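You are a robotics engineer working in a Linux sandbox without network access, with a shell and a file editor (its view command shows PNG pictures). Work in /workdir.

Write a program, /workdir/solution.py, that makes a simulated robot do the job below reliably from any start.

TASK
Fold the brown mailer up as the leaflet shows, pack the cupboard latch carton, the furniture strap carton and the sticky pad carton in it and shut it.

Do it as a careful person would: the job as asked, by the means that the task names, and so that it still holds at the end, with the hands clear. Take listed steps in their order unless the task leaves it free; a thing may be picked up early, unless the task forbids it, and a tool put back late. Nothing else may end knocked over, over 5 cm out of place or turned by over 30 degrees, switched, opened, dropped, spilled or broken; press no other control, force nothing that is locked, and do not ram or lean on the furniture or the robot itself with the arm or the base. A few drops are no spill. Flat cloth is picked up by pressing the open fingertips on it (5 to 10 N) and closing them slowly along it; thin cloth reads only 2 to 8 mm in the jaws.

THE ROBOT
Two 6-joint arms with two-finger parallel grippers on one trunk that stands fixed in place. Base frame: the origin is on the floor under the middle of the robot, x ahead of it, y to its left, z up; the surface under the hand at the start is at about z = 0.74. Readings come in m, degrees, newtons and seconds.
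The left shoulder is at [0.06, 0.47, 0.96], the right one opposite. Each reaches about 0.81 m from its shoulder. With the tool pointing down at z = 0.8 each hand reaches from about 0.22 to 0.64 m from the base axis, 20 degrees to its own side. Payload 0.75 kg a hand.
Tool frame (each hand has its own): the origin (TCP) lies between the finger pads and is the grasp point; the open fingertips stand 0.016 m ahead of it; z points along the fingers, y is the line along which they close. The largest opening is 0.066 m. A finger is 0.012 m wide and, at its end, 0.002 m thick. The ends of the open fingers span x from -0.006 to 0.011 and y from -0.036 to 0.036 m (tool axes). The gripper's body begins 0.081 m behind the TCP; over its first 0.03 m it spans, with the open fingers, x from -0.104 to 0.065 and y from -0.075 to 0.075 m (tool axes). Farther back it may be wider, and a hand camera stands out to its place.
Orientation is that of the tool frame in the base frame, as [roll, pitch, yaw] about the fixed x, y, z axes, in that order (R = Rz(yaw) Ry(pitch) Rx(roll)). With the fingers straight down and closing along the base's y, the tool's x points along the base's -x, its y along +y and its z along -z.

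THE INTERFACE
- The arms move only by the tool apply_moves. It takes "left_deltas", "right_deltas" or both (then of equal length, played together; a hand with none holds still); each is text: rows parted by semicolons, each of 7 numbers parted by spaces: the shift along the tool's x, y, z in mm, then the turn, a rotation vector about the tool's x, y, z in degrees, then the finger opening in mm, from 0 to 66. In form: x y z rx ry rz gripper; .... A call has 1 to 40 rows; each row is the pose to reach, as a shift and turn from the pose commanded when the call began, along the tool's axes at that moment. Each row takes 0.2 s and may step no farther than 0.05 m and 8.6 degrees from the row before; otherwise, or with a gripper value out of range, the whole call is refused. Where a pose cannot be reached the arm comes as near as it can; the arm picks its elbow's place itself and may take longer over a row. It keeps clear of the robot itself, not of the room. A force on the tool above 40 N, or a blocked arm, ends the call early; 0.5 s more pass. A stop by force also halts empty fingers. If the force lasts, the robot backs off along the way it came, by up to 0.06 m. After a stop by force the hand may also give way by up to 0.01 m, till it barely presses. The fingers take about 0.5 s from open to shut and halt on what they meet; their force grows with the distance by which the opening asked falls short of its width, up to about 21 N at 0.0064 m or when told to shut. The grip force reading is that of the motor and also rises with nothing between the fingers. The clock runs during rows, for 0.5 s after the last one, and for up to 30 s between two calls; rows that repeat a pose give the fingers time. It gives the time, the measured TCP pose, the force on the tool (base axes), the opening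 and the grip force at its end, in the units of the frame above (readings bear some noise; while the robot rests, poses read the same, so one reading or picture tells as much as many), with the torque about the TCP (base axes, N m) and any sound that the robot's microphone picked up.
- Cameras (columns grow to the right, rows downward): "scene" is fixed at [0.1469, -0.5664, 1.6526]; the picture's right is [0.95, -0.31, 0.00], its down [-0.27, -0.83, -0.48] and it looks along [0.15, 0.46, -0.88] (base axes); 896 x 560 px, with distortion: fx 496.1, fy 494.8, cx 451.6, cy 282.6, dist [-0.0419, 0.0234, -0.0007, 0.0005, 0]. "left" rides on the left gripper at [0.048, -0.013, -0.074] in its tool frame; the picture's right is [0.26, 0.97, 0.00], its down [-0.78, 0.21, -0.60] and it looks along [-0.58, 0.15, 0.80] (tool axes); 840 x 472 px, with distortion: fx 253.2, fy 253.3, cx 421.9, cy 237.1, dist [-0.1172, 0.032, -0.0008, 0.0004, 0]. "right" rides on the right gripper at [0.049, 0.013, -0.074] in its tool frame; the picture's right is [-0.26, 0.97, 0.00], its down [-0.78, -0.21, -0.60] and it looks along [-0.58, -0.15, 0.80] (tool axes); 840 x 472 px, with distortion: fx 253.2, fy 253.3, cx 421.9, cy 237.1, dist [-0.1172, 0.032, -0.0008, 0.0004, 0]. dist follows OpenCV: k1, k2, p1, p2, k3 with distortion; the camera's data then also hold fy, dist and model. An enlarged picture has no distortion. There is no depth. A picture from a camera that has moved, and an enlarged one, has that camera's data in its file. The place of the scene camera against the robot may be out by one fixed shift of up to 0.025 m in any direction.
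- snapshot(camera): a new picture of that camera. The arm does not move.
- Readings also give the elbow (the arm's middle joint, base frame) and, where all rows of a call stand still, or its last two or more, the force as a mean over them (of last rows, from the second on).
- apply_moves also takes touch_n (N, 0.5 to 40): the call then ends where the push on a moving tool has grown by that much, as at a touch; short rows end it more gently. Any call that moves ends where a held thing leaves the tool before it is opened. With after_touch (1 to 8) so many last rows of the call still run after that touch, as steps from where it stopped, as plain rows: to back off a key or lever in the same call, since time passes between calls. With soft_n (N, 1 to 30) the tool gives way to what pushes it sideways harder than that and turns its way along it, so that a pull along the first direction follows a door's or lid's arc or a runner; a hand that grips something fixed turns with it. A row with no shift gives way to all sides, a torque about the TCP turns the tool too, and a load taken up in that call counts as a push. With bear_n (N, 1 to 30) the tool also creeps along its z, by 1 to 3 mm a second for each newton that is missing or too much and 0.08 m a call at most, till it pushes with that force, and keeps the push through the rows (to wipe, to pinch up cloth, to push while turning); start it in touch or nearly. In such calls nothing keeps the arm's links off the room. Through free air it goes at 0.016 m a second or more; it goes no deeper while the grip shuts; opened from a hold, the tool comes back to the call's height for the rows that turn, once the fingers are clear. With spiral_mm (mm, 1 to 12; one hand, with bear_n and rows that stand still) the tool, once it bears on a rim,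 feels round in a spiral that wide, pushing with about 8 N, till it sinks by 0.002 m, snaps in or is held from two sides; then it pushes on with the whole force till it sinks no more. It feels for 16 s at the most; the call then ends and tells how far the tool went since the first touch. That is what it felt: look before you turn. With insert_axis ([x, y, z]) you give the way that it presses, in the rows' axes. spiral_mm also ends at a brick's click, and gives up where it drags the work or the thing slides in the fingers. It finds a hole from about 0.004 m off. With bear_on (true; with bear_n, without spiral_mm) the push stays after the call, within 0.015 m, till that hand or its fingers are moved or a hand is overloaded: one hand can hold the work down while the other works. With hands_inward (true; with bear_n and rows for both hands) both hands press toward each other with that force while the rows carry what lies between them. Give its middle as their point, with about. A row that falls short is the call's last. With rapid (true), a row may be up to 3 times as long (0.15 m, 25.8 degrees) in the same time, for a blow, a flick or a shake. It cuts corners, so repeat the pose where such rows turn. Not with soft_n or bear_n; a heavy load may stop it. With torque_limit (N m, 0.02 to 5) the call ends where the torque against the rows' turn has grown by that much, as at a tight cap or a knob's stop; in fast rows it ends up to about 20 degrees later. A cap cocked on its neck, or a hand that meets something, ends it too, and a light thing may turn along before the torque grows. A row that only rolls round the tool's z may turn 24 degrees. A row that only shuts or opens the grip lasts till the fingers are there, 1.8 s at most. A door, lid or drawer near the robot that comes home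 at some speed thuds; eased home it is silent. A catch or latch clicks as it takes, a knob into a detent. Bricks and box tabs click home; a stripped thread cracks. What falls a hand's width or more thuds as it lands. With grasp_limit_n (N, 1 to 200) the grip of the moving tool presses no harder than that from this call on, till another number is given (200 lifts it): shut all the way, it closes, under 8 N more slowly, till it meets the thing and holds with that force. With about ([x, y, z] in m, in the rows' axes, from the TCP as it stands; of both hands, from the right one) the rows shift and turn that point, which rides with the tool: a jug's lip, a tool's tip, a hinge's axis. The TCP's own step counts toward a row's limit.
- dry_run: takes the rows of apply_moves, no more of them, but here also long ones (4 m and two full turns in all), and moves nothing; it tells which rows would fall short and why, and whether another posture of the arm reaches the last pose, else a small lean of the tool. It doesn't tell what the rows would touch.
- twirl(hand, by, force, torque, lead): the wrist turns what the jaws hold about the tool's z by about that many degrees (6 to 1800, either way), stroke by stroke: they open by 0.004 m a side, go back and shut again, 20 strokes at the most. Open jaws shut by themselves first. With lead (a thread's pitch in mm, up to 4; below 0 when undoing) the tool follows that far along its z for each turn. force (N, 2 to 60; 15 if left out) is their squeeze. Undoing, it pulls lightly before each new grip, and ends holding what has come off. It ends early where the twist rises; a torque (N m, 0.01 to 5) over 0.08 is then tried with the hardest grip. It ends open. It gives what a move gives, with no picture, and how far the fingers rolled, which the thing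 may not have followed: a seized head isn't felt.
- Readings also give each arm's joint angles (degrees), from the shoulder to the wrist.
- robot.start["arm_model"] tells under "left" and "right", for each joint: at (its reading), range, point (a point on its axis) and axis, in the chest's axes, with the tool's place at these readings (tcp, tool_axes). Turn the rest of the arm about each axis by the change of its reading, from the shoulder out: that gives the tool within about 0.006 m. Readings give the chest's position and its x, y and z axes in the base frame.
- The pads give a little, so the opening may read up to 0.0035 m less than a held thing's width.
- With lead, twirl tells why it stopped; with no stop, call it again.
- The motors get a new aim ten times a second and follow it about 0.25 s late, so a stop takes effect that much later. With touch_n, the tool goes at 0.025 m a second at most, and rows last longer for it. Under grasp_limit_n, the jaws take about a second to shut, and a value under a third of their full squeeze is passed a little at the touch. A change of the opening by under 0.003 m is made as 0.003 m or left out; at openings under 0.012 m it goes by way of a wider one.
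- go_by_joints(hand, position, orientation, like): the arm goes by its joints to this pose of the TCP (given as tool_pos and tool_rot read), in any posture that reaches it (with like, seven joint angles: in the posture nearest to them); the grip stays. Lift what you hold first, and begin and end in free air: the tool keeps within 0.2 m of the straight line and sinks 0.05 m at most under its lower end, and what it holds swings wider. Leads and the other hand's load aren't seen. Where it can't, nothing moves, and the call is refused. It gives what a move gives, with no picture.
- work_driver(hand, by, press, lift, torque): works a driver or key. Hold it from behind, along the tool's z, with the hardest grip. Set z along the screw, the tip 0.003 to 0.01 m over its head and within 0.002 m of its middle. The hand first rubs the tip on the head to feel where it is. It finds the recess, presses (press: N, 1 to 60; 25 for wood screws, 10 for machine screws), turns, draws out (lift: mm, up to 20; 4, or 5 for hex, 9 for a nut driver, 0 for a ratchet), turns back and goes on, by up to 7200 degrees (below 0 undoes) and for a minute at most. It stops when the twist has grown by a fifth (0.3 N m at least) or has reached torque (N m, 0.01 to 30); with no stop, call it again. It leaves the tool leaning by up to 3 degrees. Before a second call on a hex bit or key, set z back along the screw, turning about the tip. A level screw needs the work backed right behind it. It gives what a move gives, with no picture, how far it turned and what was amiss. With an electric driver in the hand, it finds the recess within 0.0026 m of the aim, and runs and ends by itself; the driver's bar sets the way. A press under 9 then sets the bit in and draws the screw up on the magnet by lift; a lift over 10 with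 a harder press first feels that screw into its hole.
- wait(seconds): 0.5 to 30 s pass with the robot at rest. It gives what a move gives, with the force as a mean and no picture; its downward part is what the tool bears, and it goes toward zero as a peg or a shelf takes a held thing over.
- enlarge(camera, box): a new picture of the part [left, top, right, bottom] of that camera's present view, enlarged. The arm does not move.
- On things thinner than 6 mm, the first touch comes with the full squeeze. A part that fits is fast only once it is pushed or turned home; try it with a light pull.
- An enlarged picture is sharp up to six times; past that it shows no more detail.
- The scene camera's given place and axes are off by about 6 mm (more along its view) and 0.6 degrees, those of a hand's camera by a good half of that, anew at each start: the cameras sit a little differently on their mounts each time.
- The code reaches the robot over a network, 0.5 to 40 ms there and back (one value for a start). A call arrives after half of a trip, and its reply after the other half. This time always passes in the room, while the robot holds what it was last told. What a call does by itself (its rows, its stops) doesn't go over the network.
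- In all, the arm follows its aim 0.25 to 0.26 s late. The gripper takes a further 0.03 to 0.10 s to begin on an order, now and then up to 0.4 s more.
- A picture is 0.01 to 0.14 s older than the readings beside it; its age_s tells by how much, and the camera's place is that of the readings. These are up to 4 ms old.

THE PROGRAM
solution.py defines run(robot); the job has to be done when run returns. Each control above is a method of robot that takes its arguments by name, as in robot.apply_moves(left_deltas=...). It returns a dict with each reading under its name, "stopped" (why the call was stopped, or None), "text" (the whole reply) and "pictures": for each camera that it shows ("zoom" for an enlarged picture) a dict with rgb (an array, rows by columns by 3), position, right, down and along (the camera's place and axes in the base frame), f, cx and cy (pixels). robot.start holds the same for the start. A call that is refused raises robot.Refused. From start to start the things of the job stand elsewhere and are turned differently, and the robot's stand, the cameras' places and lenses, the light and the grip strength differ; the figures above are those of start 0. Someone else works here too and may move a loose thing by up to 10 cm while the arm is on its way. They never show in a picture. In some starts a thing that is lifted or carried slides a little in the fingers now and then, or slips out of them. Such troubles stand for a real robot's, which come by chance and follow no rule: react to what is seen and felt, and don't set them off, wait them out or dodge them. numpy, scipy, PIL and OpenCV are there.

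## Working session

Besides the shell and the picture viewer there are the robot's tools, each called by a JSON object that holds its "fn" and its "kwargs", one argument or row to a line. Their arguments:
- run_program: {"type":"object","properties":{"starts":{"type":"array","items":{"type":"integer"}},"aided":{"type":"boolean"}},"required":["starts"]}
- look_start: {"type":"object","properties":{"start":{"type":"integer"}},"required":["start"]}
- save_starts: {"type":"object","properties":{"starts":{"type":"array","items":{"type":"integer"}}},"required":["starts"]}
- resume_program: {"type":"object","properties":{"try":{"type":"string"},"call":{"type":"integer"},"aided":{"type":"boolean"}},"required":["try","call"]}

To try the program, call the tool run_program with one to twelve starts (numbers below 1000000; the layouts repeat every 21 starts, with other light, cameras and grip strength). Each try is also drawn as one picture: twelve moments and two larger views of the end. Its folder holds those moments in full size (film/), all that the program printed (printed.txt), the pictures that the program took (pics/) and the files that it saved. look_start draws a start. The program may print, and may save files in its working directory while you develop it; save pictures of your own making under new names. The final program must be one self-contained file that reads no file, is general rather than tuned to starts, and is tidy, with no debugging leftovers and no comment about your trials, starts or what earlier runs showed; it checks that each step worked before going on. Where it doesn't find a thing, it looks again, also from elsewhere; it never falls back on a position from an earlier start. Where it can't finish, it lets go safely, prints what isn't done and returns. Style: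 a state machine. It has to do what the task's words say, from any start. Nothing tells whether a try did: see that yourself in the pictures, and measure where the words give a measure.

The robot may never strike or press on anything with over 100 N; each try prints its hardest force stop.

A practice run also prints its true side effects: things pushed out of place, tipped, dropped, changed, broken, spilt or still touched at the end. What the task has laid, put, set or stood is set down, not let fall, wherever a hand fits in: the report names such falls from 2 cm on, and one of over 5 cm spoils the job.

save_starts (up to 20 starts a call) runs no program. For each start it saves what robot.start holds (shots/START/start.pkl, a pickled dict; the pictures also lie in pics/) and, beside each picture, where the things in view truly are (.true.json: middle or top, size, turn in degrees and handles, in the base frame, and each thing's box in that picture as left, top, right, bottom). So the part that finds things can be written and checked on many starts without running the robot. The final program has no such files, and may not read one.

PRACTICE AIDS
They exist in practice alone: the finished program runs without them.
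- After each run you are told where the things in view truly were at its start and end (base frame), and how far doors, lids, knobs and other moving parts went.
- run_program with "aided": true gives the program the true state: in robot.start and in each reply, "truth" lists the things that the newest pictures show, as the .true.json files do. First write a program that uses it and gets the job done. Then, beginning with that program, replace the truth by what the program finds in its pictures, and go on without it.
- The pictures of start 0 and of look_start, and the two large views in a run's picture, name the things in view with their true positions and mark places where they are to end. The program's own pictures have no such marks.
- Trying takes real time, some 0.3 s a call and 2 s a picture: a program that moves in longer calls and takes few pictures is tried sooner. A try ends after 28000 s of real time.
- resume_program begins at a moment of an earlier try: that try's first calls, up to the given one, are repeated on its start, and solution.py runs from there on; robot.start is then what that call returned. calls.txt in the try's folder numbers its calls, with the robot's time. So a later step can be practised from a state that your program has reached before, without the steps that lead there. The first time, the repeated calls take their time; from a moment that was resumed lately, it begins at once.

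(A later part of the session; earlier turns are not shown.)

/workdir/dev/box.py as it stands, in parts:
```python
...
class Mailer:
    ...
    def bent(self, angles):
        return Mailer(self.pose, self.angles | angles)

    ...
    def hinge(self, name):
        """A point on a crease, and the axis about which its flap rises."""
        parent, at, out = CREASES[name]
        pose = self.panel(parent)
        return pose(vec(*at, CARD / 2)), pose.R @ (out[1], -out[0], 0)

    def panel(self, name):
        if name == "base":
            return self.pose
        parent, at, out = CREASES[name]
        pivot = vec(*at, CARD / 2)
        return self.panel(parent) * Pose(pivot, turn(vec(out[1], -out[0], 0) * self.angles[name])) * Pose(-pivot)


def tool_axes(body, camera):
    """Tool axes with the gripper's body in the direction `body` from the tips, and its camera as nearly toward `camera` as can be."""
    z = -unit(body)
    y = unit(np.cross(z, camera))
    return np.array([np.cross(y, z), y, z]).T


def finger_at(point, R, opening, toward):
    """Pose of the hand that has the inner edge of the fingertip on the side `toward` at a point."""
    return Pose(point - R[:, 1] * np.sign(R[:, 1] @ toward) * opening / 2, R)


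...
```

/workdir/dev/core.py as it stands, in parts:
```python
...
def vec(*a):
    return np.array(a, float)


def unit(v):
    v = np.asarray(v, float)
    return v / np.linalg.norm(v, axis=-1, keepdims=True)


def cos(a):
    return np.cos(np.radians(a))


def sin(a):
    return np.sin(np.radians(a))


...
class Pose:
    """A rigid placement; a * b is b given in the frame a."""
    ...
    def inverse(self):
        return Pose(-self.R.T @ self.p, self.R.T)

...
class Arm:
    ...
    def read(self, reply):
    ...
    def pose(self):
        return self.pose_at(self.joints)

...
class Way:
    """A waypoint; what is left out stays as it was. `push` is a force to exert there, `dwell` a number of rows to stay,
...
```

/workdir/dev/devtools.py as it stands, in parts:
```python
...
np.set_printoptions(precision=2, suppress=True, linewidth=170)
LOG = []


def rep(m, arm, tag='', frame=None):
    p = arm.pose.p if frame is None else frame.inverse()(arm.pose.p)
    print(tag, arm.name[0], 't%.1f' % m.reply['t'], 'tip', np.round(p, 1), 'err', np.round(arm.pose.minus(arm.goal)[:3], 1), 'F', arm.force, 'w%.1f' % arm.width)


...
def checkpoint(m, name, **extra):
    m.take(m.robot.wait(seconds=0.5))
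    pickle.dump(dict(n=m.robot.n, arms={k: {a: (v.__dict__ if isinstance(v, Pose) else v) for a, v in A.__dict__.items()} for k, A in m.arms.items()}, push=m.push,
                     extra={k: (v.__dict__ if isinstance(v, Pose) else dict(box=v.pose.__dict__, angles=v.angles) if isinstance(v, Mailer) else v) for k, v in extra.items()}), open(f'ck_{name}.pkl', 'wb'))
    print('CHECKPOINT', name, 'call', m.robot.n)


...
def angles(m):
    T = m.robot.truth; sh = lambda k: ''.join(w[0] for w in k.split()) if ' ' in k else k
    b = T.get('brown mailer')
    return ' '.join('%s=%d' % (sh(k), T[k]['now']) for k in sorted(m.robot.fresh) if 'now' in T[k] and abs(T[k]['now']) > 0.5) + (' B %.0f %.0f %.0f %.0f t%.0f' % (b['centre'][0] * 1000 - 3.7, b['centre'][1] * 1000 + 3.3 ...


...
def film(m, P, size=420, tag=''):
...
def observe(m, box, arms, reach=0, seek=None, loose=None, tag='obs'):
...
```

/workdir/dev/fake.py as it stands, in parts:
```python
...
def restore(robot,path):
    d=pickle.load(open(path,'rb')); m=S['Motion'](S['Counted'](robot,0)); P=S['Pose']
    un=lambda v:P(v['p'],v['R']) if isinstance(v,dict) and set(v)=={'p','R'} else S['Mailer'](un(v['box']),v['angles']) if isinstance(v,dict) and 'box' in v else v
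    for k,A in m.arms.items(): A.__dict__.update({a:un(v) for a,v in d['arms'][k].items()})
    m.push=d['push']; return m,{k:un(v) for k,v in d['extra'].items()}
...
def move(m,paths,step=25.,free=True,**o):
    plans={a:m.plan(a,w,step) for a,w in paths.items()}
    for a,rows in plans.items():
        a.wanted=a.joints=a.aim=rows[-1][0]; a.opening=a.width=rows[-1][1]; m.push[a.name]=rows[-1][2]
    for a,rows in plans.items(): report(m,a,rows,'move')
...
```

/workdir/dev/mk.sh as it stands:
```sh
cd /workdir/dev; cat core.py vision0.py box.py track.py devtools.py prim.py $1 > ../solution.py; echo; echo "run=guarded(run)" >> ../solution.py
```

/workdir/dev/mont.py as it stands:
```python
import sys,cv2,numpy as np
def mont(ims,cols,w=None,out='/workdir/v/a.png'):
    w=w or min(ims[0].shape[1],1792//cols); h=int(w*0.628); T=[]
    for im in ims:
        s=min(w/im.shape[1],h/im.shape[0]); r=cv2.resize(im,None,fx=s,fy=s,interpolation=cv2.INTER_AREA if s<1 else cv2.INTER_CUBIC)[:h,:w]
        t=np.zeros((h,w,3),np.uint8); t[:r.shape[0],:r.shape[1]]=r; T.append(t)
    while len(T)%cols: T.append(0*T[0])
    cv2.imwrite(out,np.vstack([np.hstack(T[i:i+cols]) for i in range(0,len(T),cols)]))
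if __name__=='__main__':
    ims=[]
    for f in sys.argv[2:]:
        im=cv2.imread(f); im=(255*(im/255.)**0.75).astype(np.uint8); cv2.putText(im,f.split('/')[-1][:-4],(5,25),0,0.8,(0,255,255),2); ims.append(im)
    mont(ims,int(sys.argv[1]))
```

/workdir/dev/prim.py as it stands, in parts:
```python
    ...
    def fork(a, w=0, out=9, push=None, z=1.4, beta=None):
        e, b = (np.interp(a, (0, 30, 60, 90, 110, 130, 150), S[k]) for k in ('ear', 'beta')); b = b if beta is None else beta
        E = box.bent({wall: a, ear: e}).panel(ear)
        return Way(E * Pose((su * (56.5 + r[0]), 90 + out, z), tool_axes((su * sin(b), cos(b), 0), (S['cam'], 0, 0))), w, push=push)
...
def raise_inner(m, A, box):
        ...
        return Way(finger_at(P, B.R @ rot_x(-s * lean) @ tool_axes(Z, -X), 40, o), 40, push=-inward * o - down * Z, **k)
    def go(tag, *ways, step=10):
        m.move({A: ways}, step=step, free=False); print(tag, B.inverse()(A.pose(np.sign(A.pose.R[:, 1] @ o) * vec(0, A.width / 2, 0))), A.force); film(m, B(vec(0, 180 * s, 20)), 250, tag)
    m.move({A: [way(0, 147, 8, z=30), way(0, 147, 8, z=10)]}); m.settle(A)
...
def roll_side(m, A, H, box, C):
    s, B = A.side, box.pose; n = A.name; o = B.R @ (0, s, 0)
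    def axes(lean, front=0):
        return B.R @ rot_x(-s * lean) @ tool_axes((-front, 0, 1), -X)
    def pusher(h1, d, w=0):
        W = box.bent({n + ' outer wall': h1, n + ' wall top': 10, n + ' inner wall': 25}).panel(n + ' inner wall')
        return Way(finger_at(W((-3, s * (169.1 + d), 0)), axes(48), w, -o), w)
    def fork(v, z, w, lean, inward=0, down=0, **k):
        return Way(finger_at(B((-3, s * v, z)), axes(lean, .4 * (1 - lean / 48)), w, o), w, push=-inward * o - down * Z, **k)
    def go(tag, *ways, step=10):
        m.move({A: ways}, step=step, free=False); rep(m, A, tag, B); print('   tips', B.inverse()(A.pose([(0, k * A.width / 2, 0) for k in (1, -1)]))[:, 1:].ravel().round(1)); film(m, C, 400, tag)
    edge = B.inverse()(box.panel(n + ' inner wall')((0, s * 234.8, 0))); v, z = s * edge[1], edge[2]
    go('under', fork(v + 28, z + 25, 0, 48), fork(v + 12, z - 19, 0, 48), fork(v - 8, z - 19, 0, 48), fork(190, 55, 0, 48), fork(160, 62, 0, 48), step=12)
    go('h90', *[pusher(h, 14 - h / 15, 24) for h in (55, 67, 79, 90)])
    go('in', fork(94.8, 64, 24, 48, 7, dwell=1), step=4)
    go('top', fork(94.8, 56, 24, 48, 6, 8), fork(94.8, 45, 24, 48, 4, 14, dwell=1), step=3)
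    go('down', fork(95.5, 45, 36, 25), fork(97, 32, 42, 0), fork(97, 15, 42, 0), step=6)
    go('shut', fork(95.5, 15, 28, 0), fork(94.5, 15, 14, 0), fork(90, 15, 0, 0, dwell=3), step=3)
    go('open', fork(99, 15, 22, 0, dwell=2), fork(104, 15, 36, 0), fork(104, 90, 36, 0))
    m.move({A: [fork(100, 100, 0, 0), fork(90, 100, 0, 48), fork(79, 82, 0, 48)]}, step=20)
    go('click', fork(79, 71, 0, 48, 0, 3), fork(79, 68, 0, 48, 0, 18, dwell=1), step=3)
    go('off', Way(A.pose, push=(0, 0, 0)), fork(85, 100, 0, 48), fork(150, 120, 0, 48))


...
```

{"fn": "resume_program", "kwargs": {
  "try": "049_start2",
  "call": 367,
  "aided": true
}}

```text
start 2: the program ran to its end; ended at 517 s after 37 calls; force stops 0; side effects: mailer is still touched; mailer lid is still touched; picture: runs/050_start2/film.png
truly, at the start (base frame, m): brown mailer middle [0.323, -0.035, 0.741], turned -109.0 degrees; cupboard latch carton middle [0.394, 0.347, 0.748], turned -29.0 degrees; brown mailer inside top [0.327, -0.036, 0.743], turned -109.0 degrees; furniture strap carton middle [0.433, -0.279, 0.748], turned 149.0 degrees; sticky pad carton middle [0.417, -0.375, 0.748], turned 26.0 degrees; brown mailer left front ear middle [0.275, 0.103, 0.741], turned to -0.0 degrees (shut 90.0, open 0.0); brown mailer left outer wall middle [0.364, 0.087, 0.741], turned to -0.0 degrees (shut 90.0, open 0.0); brown mailer front wall middle [0.237, -0.006, 0.741], turned to 0.0 degrees (shut 90.0, open 0.0); brown mailer left wall top middle [0.376, 0.123, 0.741], turned to 0.0 degrees (shut 90.0, open 0.0); brown mailer left inner wall middle [0.388, 0.158, 0.741], turned to 0.0 degrees (shut 90.0, open 0.0); brown mailer right inner wall middle [0.258, -0.227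, 0.741], turned to 0.0 degrees (shut 90.0, open 0.0); brown mailer right wall top middle [0.27, -0.192, 0.741], turned to 0.0 degrees (shut 90.0, open 0.0); brown mailer right back ear middle [0.371, -0.172, 0.741], turned to 0.0 degrees (shut 90.0, open 0.0); brown mailer right outer wall middle [0.282, -0.156, 0.741], turned to -0.0 degrees (shut 90.0, open 0.0); brown mailer left back ear middle [0.445, 0.046, 0.741], turned to 0.0 degrees (shut 90.0, open 0.0); brown mailer right lid wing middle [0.459, -0.194, 0.741], turned to 0.0 degrees (shut 90.0, open 0.0)
truly, at the end (base frame, m): brown mailer middle [0.412, 0.017, 0.741], turned -95.0 degrees; cupboard latch carton middle [0.4, 0.378, 0.748], turned -12.0 degrees; brown mailer inside top [0.416, 0.016, 0.743], turned -95.0 degrees; furniture strap carton middle [0.455, -0.292, 0.748], turned 134.0 degrees; sticky pad carton middle [0.417, -0.375, 0.748], turned 26.0 degrees; brown mailer right inner wall middle [0.405, -0.07, 0.776], turned to 86.1 degrees (shut 90.0, open 0.0); brown mailer right front ear middle [0.373, -0.071, 0.775], turned to 89.5 degrees (shut 90.0, open 0.0); brown mailer right outer wall middle [0.405, -0.077, 0.776], turned to 89.6 degrees (shut 90.0, open 0.0); brown mailer front wall middle [0.355, 0.021, 0.776], turned to 88.2 degrees (shut 90.0, open 0.0); brown mailer right back ear middle [0.437, -0.076, 0.775], turned to 89.5 degrees (shut 90.0, open 0.0); brown mailer right wall top middle [0.405, -0.073, 0.81], turned to 93.3 degrees (shut 90.0, open 0.0); brown mailer left wall top middle [0.423, 0.152, 0.799], turned to 55.0 degrees (shut 90.0, open 0.0); brown mailer left inner wall middle [0.42, 0.118, 0.81], turned to 59.9 degrees (shut 90.0, open 0.0); brown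 mailer left lid wing middle [0.483, 0.119, 0.865], turned to -1.5 degrees (shut 90.0, open 0.0); brown mailer back wall middle [0.47, 0.012, 0.776], turned to 88.0 degrees (shut 90.0, open 0.0); brown mailer left outer wall middle [0.421, 0.131, 0.769], turned to 51.2 degrees (shut 90.0, open 0.0)
truly, parts that move: brown mailer left front ear turns from 90 (shut) to 0 (open) degrees: -0 at the start, -0 to 101.2 on the way, 89.5 at the end; brown mailer left outer wall turns from 90 (shut) to 0 (open) degrees: -0 at the start, -0 to 90.4 on the way, 51.2 at the end; brown mailer front wall turns from 90 (shut) to 0 (open) degrees: 0 at the start, 0 to 88.8 on the way, 88.2 at the end; brown mailer left wall top turns from 90 (shut) to 0 (open) degrees: 0 at the start, -0.1 to 100.6 on the way, 55 at the end; brown mailer left inner wall turns from 90 (shut) to 0 (open) degrees: 0 at the start, 0 to 109.7 on the way, 59.9 at the end; brown mailer right inner wall turns from 90 (shut) to 0 (open) degrees: 0 at the start, 0 to 86.1 on the way, 86.1 at the end; brown mailer right wall top turns from 90 (shut) to 0 (open) degrees: 0 at the start, 0 to 93.3 on the way, 93.3 at the end; brown mailer right back ear turns from 90 (shut) to 0 (open) degrees: 0 at the start, 0 to 89.5 on the way, 89.5 at the end
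0 rbe=89 riw=86 row=89 rwt=93 B 408 20 0 -3 t0
up [ -3.24 223.72  31.61] [ 4.8  0.4 -3.3]
  [4 up] bw=87 fw=88 lbe=90 lfe=90 liw=7 low=8 lwt=7 rbe=89 riw=86 row=89 rwt=93 B 408 20 0 -3 t0
arc [ -2.87 169.56 104.59] [ 1.1  1.2 -4.4]
  [5 arc] bw=87 fw=88 lfe=90 liw=7 llw=-1 low=46 lwt=8 rbe=89 riw=86 row=89 rwt=93 B 408 20 0 -3 t0
  <6 obs> [407.   19.9] -4.2 low=19~1.3 lwt=-0~1.9 liw=-5~3.3 203/359 | bw=87 fw=88 lfe=90 liw=0 lwt=0 lid=-1 rbe=89 rfe=89 riw=86 row=89 rwt=93 B 408 20 0 -3 t0
CHECKPOINT raised call 384
under l t491.9 tip [ -0.7 162.   61.9] err [ 2.4  1.8 -0.1] F [-0.8  1.2 -3.5] w0.0
   tips [162.   61.9 162.   61.9]
  [7 under] bw=87 fw=88 lbe=90 liw=6 low=44 lwt=7 rbe=89 rfe=89 riw=86 row=89 rwt=93 B 408 20 0 -3 t0
h90 l t494.0 tip [  1.3 102.2  74. ] err [ 4.7  5.1 -1.4] F [-3.3  4.5  2. ] w23.9
   tips [110.2  65.1  94.2  82.8]
  [8 h90] fw=88 lbe=90 lfe=90 liw=2 low=90 lwt=4 rbe=89 rfe=89 riw=86 row=89 rwt=93 B 408 20 0 -3 t0
in l t495.4 tip [ 4.5 92.1 72.8] err [ 7.8  4.8 -0.1] F [-2.6 10.8  2.3] w22.9
   tips [99.7 64.3 84.5 81.4]
  [9 in] fw=88 lbe=91 lfe=90 liw=8 llw=-1 low=90 lwt=37 rbe=89 rfe=89 riw=86 row=89 B 408 20 0 -3 t0
top l t498.1 tip [-1.8 85.  50.9] err [ 1.1 -1.9 -3.1] F [ 3.9  0.7 17.2] w26.7
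   tips [94.  41.  75.9 60.7]
  [10 top] fw=88 lbe=90 lfe=90 liw=32 low=90 lwt=100 rbe=89 rfe=89 riw=86 row=89 rwt=93 B 408 20 0 -3 t0
down l t501.3 tip [-2.7 76.2 12.8] err [ 0.4  0.2 -2.2] F [-2.5  1.9  2.7] w43.4
   tips [97.9 12.9 54.5 12.7]
  [11 down] fw=88 lbe=89 lfe=89 liw=54 low=89 lwt=98 rbe=89 rfe=89 riw=86 row=89 rwt=93 B 408 20 0 -3 t0
shut l t503.5 tip [-1.5 90.2 13.9] err [ 1.6  0.1 -1.1] F [ 3.5 -6.2 -2.2] w8.4
   tips [94.4 13.9 86.  13.9]
  [12 shut] fw=88 lbe=89 lfe=89 liw=109 low=90 lwt=70 rbe=89 rfe=89 riw=86 row=89 rwt=93 B 408 20 0 -4 t0
open l t506.4 tip [-1.  89.4 86.7] err [ 2.3  3.2 -3.3] F [ 0.6 -0.8 -3.4] w35.7
   tips [107.3  86.9  71.6  86.6]
  [13 open] fw=88 lfe=89 liw=109 llw=-1 low=89 lwt=69 rbe=89 rfe=89 riw=86 row=89 rwt=93 B 408 20 0 -4 t0
click l t511.8 tip [-1.9 79.3 67.3] err [ 1.2  0.2 -0.7] F [ 0.  -0.3 25.9] w0.0
   tips [79.3 67.3 79.3 67.3]
  [14 click] fw=88 lbe=89 lfe=89 liw=63 low=89 lwt=98 rbe=89 rfe=89 riw=86 row=89 rwt=93 B 408 20 0 -4 t0
off l t515.7 tip [ -4.1 149.8 118.4] err [-1.1 -0.1 -1.6] F [ 4.8 -1.8 -2.8] w0.0
   tips [149.8 118.4 149.8 118.4]
  [15 off] bw=88 fw=88 liw=59 llw=-1 low=51 lwt=55 rbe=89 rfe=89 riw=86 row=89 rwt=93 B 408 20 0 -4 t0
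CHECKPOINT formed call 404
```

```bash
cd /workdir/dev; python3 - <<'E'
s=open('prim.py').read()
s=s.replace("    def go(tag, *ways, step=10):\n        m.move({A: ways}, step=step, free=False); rep(m, A, tag, B); print('   tips', B.inverse()(A.pose([(0, k * A.width / 2, 0) for k in (1, -1)]))[:, 1:].ravel().round(1)); film(m, C, 400, tag)",
"    def go(tag, *ways, step=10, **k):\n        m.move({A: ways}, step=step, free=False, **k); print(tag, B.inverse()(A.pose([(0, k * A.width / 2, 0) for k in (1, -1)]))[:, 1:].ravel().round(1), A.force, 'w%.1f' % A.width); film(m, C, 400, tag)")
s=s.replace("axes(lean, .4 * (1 - lean / 48))","axes(lean, .4 * min(1, 1.2 - lean / 40))")
a=s.index("    go('down', fork(95.5"); b=s.index("    m.move({A: [fork(100, 100, 0, 0)")
s=s[:a]+'''    go('down', fork(95.5, 45, 36, 25), fork(97, 32, 42, 5), fork(97, 21, 42, 5), step=6)
    checkpoint(m, 'down', box=box)
    go('shut', fork(95.5, 21, 28, 5), fork(94.5, 21, 14, 5), fork(90, 21, 0, 5, dwell=3), step=3)
    go('tilt', fork(90, 21, 0, -5, dwell=1), step=3)
    go('drag', fork(90, 21, 0, 0), fork(90, 14, 0, 0, 0, 14, dwell=1), step=3, grasp_limit_n=9)
    go('open', Way(A.pose, push=(0, 0, 0)), fork(99, 15, 22, 0, dwell=2), fork(104, 15, 36, 0), fork(104, 90, 36, 0), grasp_limit_n=200)
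'''+s[b:]
open('prim.py','w').write(s)
E
cat > e12.py <<'E'
def run(robot):
    m,ex=restore(robot,'/workdir/runs/050_start2/ck_raised.pkl'); L,R=m.arms['left'],m.arms['right']
    box=ex['box']; C=vec(400,40,780)
    roll_side(m,L,R,box,C)
    box.angles.update({'left outer wall':90,'left wall top':92,'left inner wall':88})
    checkpoint(m,'formed',box=box)
E
python3 - <<'E'
s=open('/workdir/dev/devtools.py').read()
s=s.replace("""return ' '.join('%s=%d' % (sh(k), T[k]['now']) for k in sorted(m.robot.fresh) if 'now' in T[k] and abs(T[k]['now']) > 0.5)""","""last = SEEN.copy(); SEEN.update({k: round(T[k]['now']) for k in m.robot.fresh if 'now' in T[k]})
    return ' '.join('%s=%d' % (sh(k), SEEN[k]) for k in sorted(m.robot.fresh) if 'now' in T[k] and SEEN[k] != last.get(k, 0))""")
s=s.replace("LOG = []\n","LOG = []\nSEEN = {}\n")
open('/workdir/dev/devtools.py','w').write(s)
E
sh mk.sh e12.py; python3 fake.py
```

```text
  ! under 1067 move l fing/liw=1
  ! down 1067 move l other=4
  ! shut 1067 move l other=7 fing/lfe=-1
  ! tilt 1067 move l fing/lfe=-1 other=4
  ! drag 1067 move l fing/lfe=-0 other=7
  ! open 1067 move l fing/lfe=-0 other=7
ok
```

{"fn": "resume_program", "kwargs": {
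  "try": "050_start2",
  "call": 384,
  "aided": true
}}

```text
start 2: the program ran to its end; ended at 523 s after 26 calls; force stops 0; side effects: mailer is still touched; mailer lid is still touched; picture: runs/051_start2/film.png
truly, at the start (base frame, m): brown mailer middle [0.323, -0.035, 0.741], turned -109.0 degrees; cupboard latch carton middle [0.394, 0.347, 0.748], turned -29.0 degrees; brown mailer inside top [0.327, -0.036, 0.743], turned -109.0 degrees; furniture strap carton middle [0.433, -0.279, 0.748], turned 149.0 degrees; sticky pad carton middle [0.417, -0.375, 0.748], turned 26.0 degrees; brown mailer left front ear middle [0.275, 0.103, 0.741], turned to -0.0 degrees (shut 90.0, open 0.0); brown mailer left outer wall middle [0.364, 0.087, 0.741], turned to -0.0 degrees (shut 90.0, open 0.0); brown mailer front wall middle [0.237, -0.006, 0.741], turned to 0.0 degrees (shut 90.0, open 0.0); brown mailer left wall top middle [0.376, 0.123, 0.741], turned to 0.0 degrees (shut 90.0, open 0.0); brown mailer left inner wall middle [0.388, 0.158, 0.741], turned to 0.0 degrees (shut 90.0, open 0.0); brown mailer right inner wall middle [0.258, -0.227, 0.741], turned to 0.0 degrees (shut 90.0, open 0.0); brown mailer right wall top middle [0.27, -0.192, 0.741], turned to 0.0 degrees (shut 90.0, open 0.0); brown mailer right back ear middle [0.371, -0.172, 0.741], turned to 0.0 degrees (shut 90.0, open 0.0); brown mailer right outer wall middle [0.282, -0.156, 0.741], turned to -0.0 degrees (shut 90.0, open 0.0); brown mailer left back ear middle [0.445, 0.046, 0.741], turned to 0.0 degrees (shut 90.0, open 0.0); brown mailer right lid wing middle [0.459, -0.194, 0.741], turned to 0.0 degrees (shut 90.0, open 0.0)
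truly, at the end (base frame, m): brown mailer middle [0.411, 0.017, 0.741], turned -94.0 degrees; cupboard latch carton middle [0.4, 0.378, 0.748], turned -12.0 degrees; brown mailer inside top [0.415, 0.017, 0.743], turned -94.0 degrees; furniture strap carton middle [0.455, -0.292, 0.748], turned 134.0 degrees; sticky pad carton middle [0.417, -0.375, 0.748], turned 26.0 degrees; brown mailer right inner wall middle [0.405, -0.069, 0.776], turned to 86.1 degrees (shut 90.0, open 0.0); brown mailer right front ear middle [0.374, -0.071, 0.775], turned to 89.5 degrees (shut 90.0, open 0.0); brown mailer right outer wall middle [0.405, -0.076, 0.776], turned to 89.6 degrees (shut 90.0, open 0.0); brown mailer front wall middle [0.355, 0.021, 0.776], turned to 89.3 degrees (shut 90.0, open 0.0); brown mailer right back ear middle [0.437, -0.075, 0.775], turned to 89.5 degrees (shut 90.0, open 0.0); brown mailer right wall top middle [0.405, -0.073, 0.81], turned to 93.3 degrees (shut 90.0, open 0.0); brown mailer left lid wing middle [0.482, 0.12, 0.865], turned to -1.4 degrees (shut 90.0, open 0.0); brown mailer back wall middle [0.469, 0.013, 0.776], turned to 88.1 degrees (shut 90.0, open 0.0); brown mailer left wall top middle [0.418, 0.107, 0.81], turned to 93.3 degrees (shut 90.0, open 0.0); brown mailer left outer wall middle [0.418, 0.11, 0.776], turned to 89.6 degrees (shut 90.0, open 0.0); brown mailer left inner wall middle [0.418, 0.103, 0.776], turned to 86.1 degrees (shut 90.0, open 0.0)
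truly, parts that move: brown mailer left front ear turns from 90 (shut) to 0 (open) degrees: -0 at the start, -0 to 90.5 on the way, 89.7 at the end; brown mailer left outer wall turns from 90 (shut) to 0 (open) degrees: -0 at the start, -0 to 90.4 on the way, 89.6 at the end; brown mailer front wall turns from 90 (shut) to 0 (open) degrees: 0 at the start, 0 to 89.3 on the way, 89.3 at the end; brown mailer left wall top turns from 90 (shut) to 0 (open) degrees: 0 at the start, -0.1 to 100.6 on the way, 93.3 at the end; brown mailer left inner wall turns from 90 (shut) to 0 (open) degrees: 0 at the start, 0 to 107.1 on the way, 86.1 at the end; brown mailer right inner wall turns from 90 (shut) to 0 (open) degrees: 0 at the start, 0 to 86.1 on the way, 86.1 at the end; brown mailer right wall top turns from 90 (shut) to 0 (open) degrees: 0 at the start, 0 to 93.3 on the way, 93.3 at the end; brown mailer right back ear turns from 90 (shut) to 0 (open) degrees: 0 at the start, 0 to 89.5 on the way, 89.5 at the end
under [162.2  62.3 162.2  62.3] [ 0.3 -0.2 -2.4] w0.0
  [1 under] bw=88 fw=88 lbe=90 liw=7 low=44 lwt=7 rbe=90 rfe=90 riw=86 row=90 rwt=93 B 408 20 0 -3 t0
h90 [110.4  65.2  94.3  82.8] [-3.   4.2  2.3] w23.9
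  [2 h90] lfe=90 liw=3 low=90 lwt=5 B 408 20 0 -3 t0
in [99.9 64.  84.7 81.1] [-2.  10.5  2.5] w22.9
  [3 in] lbe=91 liw=8 llw=-2 lwt=37 B 408 20 0 -3 t0
top [94.2 41.  76.2 60.4] [ 2.3  2.5 16.7] w26.4
  [4 top] lbe=90 liw=32 lwt=101 B 408 20 0 -3 t0
down [95.4 21.3 55.3 24.8] [-1.7  1.3  3.7] w40.3
  [5 down] lbe=89 lfe=89 liw=49 low=89 lwt=98 B 408 20 0 -3 t0
CHECKPOINT down call 396
shut [94.3 21.8 85.3 22.6] [ 5.7 -7.5 -2.9] w9.0
  [6 shut] lbe=90 lfe=90 liw=107 low=90 lwt=73 B 408 20 0 -3 t0
TEXT heard: click, click
tilt [95.1 22.2 86.1 21.4] [-3.5  5.2  3.7] w9.0
  [7 tilt] liw=100 lwt=80 B 407 20 0 -3 t0
drag [95.1  5.6 85.8  5.5] [ 3.9 -6.1  9.8] w9.3
  [8 drag] fw=89 lwt=81 B 407 20 0 -3 t0
open [107.2  87.4  71.2  87. ] [ 0.4 -0.7 -3.4] w36.0
  [9 open] liw=98 B 407 20 0 -3 t0
click [78.7 67.9 78.7 67.9] [-2.9  0.1 25.8] w0.0
  [10 click] liw=86 lwt=94 B 407 20 0 -3 t0
off [149.9 119.4 149.9 119.4] [ 4.5 -2.3 -3.8] w0.0
  [11 off] llw=-1 lwt=93 B 407 20 0 -3 t0
CHECKPOINT formed call 410
```

```bash
cd /workdir; ls pics | head -20; ls runs/00[2-4]*/pics | head -30; ls v | head -50
```

```text
runs/002_start2/pics:
000_left.json
000_left.png
000_right.json
000_right.png
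000_scene.json
000_scene.png
001_zoom.json
001_zoom.png
002_zoom.json
002_zoom.png
003_zoom.json
003_zoom.png
004_zoom.json
004_zoom.png
005_zoom.json
005_zoom.png
006_zoom.json
006_zoom.png
007_zoom.json
007_zoom.png
009_left.json
009_left.png

runs/003_start11/pics:
000_left.json
000_left.png
000_right.json
000_right.png
000_scene.json
a.png
p2.png
p3.png
sc0.png
sc12.png
sc16.png
sc4.png
sc8.png
```

```bash
cd /workdir/runs/002_start2/pics; python3 /workdir/dev/mont.py 4 00[1-7]_zoom.png; python3 -c "
import cv2; a=cv2.imread('/workdir/v/a.png'); print(a.shape)"
```

```text
(562, 1792, 3)
```

View /workdir/v/a.png

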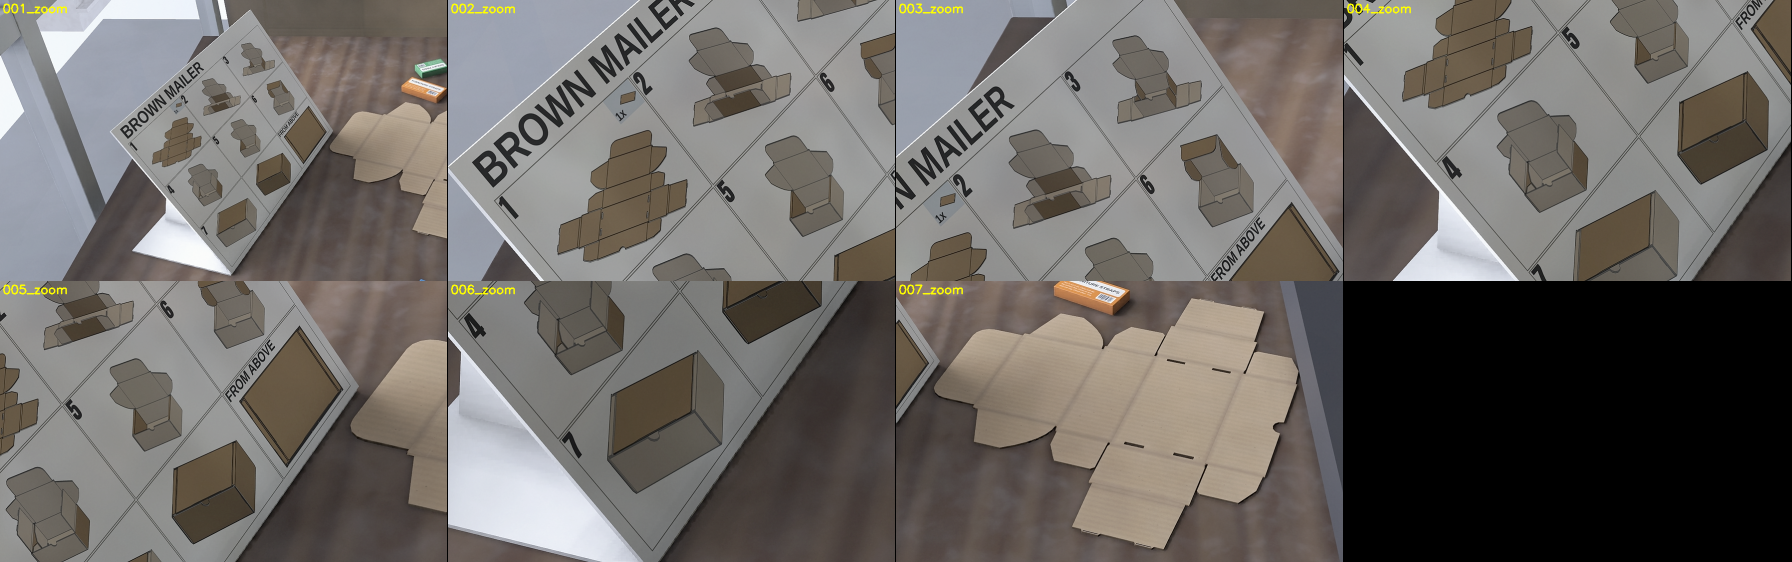

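```bash
cd /workdir/dev; cat >> prim.py <<'E'


def fold_tuck(m, A, box, C, most=140, back=-95):
    s, B = A.side, box.pose
    def fork(a, t, w=0, v=62, force=0, **k):
        b = box.bent({'lid': a, 'tuck flap': t}); T = b.panel('tuck flap')
        P = T * Pose((235.3 + 36, s * v, 1.4), tool_axes((0, s, 0), X))
        return Way(P, w, push=force * unit(b.hinge('lid')[0] - T((235.3 + 36, 0, 1.4))), **k)
    def go(tag, *ways, step=10):
        m.move({A: ways}, step=step, free=False); rep(m, A, tag, B); film(m, C, 500, tag)
    a0 = box.angles['lid']
    go('in', fork(a0, 0, 40, 180, roomy=True, step=30), fork(a0, 0, 40), step=15)
    go('pinch', fork(a0, 0, dwell=2))
    go('t60', *[fork(-t / 5, t, force=t / 15) for t in (10, 20, 40, 60)])
    go('t90', *[fork(-12, t, force=t / 15) for t in (75, 90)])
    go('most', *[fork(-12, t, force=t / 15) for t in np.linspace(90, most, 5)[1:]])
    go('back', fork(-12, 110, force=4), fork(-12, 85), *[fork(a, 80) for a in np.linspace(-12, back, 7)[1:]], step=12)
    go('rest', *[fork(a, 75) for a in np.linspace(back, -45, 5)[1:]], fork(-45, 75, 40, dwell=2), fork(-45, 75, 40, 180), step=12)
    box.angles.update({'lid': -45, 'tuck flap': 72})


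def fold_wing(m, A, box, C):
    s = A.side; W = box.panel('lid')
    def at(y, z, w, back=0, **k):
        R = W.R @ tool_axes((sin(20), s * cos(20), 0), -X)
        return Way(finger_at(W((125.8 + 50, s * (82 + y), z)) - back * R[:, 2], R, w, W.R[:, 2]), w, **k)
    def go(tag, *ways, step=10):
        m.move({A: ways}, step=step, free=False); rep(m, A, tag, box.pose); film(m, C, 500, tag)
    m.move({A: [at(44, -14, 0, 70, roomy=True, step=30), at(44, -14, 0)]}, step=25)
    go('w90', at(45, 9, 0), at(37, 28, 0), at(21, 40, 50), at(0, 43, 54))
    go('swept', at(-18, 35, 42), at(-29, 21, 27))
    go('pinch', at(-29, 1.4, 0, dwell=2), step=8)
    go('off', at(-23, 35, 42, dwell=1), at(0, 43, 54), at(0, 43, 54, 90), step=15)
    box.angles[A.name + ' lid wing'] = 90
E
cat > e13.py <<'E'
def run(robot):
    m,ex=restore(robot,'/workdir/runs/051_start2/ck_formed.pkl'); L,R=m.arms['left'],m.arms['right']
    box=ex['box']; C=vec(440,20,840)
    observe(m,box,[L],4,loose={'lid':4,'back wall':1})
    fold_tuck(m,L,box,C)
    checkpoint(m,'tuck',box=box)
    observe(m,box,[L,R],0,seek={'lid':25},loose={'tuck flap':10})
    fold_wing(m,L,box,C)
    checkpoint(m,'wing1',box=box)
E
sh mk.sh e13.py; python3 fake.py
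```

```text
  ! pinch 1103 move l fing/tf=1
  ! t60 1103 move l fing/tf=0
  ! t90 1103 move l fing/llw=-1 fing/lid=0 fing/tf=0 rail/llw=1
  ! most 1103 move l fing/llw=-1 fing/lid=-1 fing/tf=0 rail/llw=1
FAILED Trouble('the left arm cannot reach [585.  69. 856.] [ 18.  69.  49. 103.  77.  49.] [ 17.46  71.29  46.08 102.59  76.69  54.97]') [('run', 5), ('fold_tuck', 1110), ('go', 1103), ('move', 38), ('plan', 260), ('line', 248)]
```

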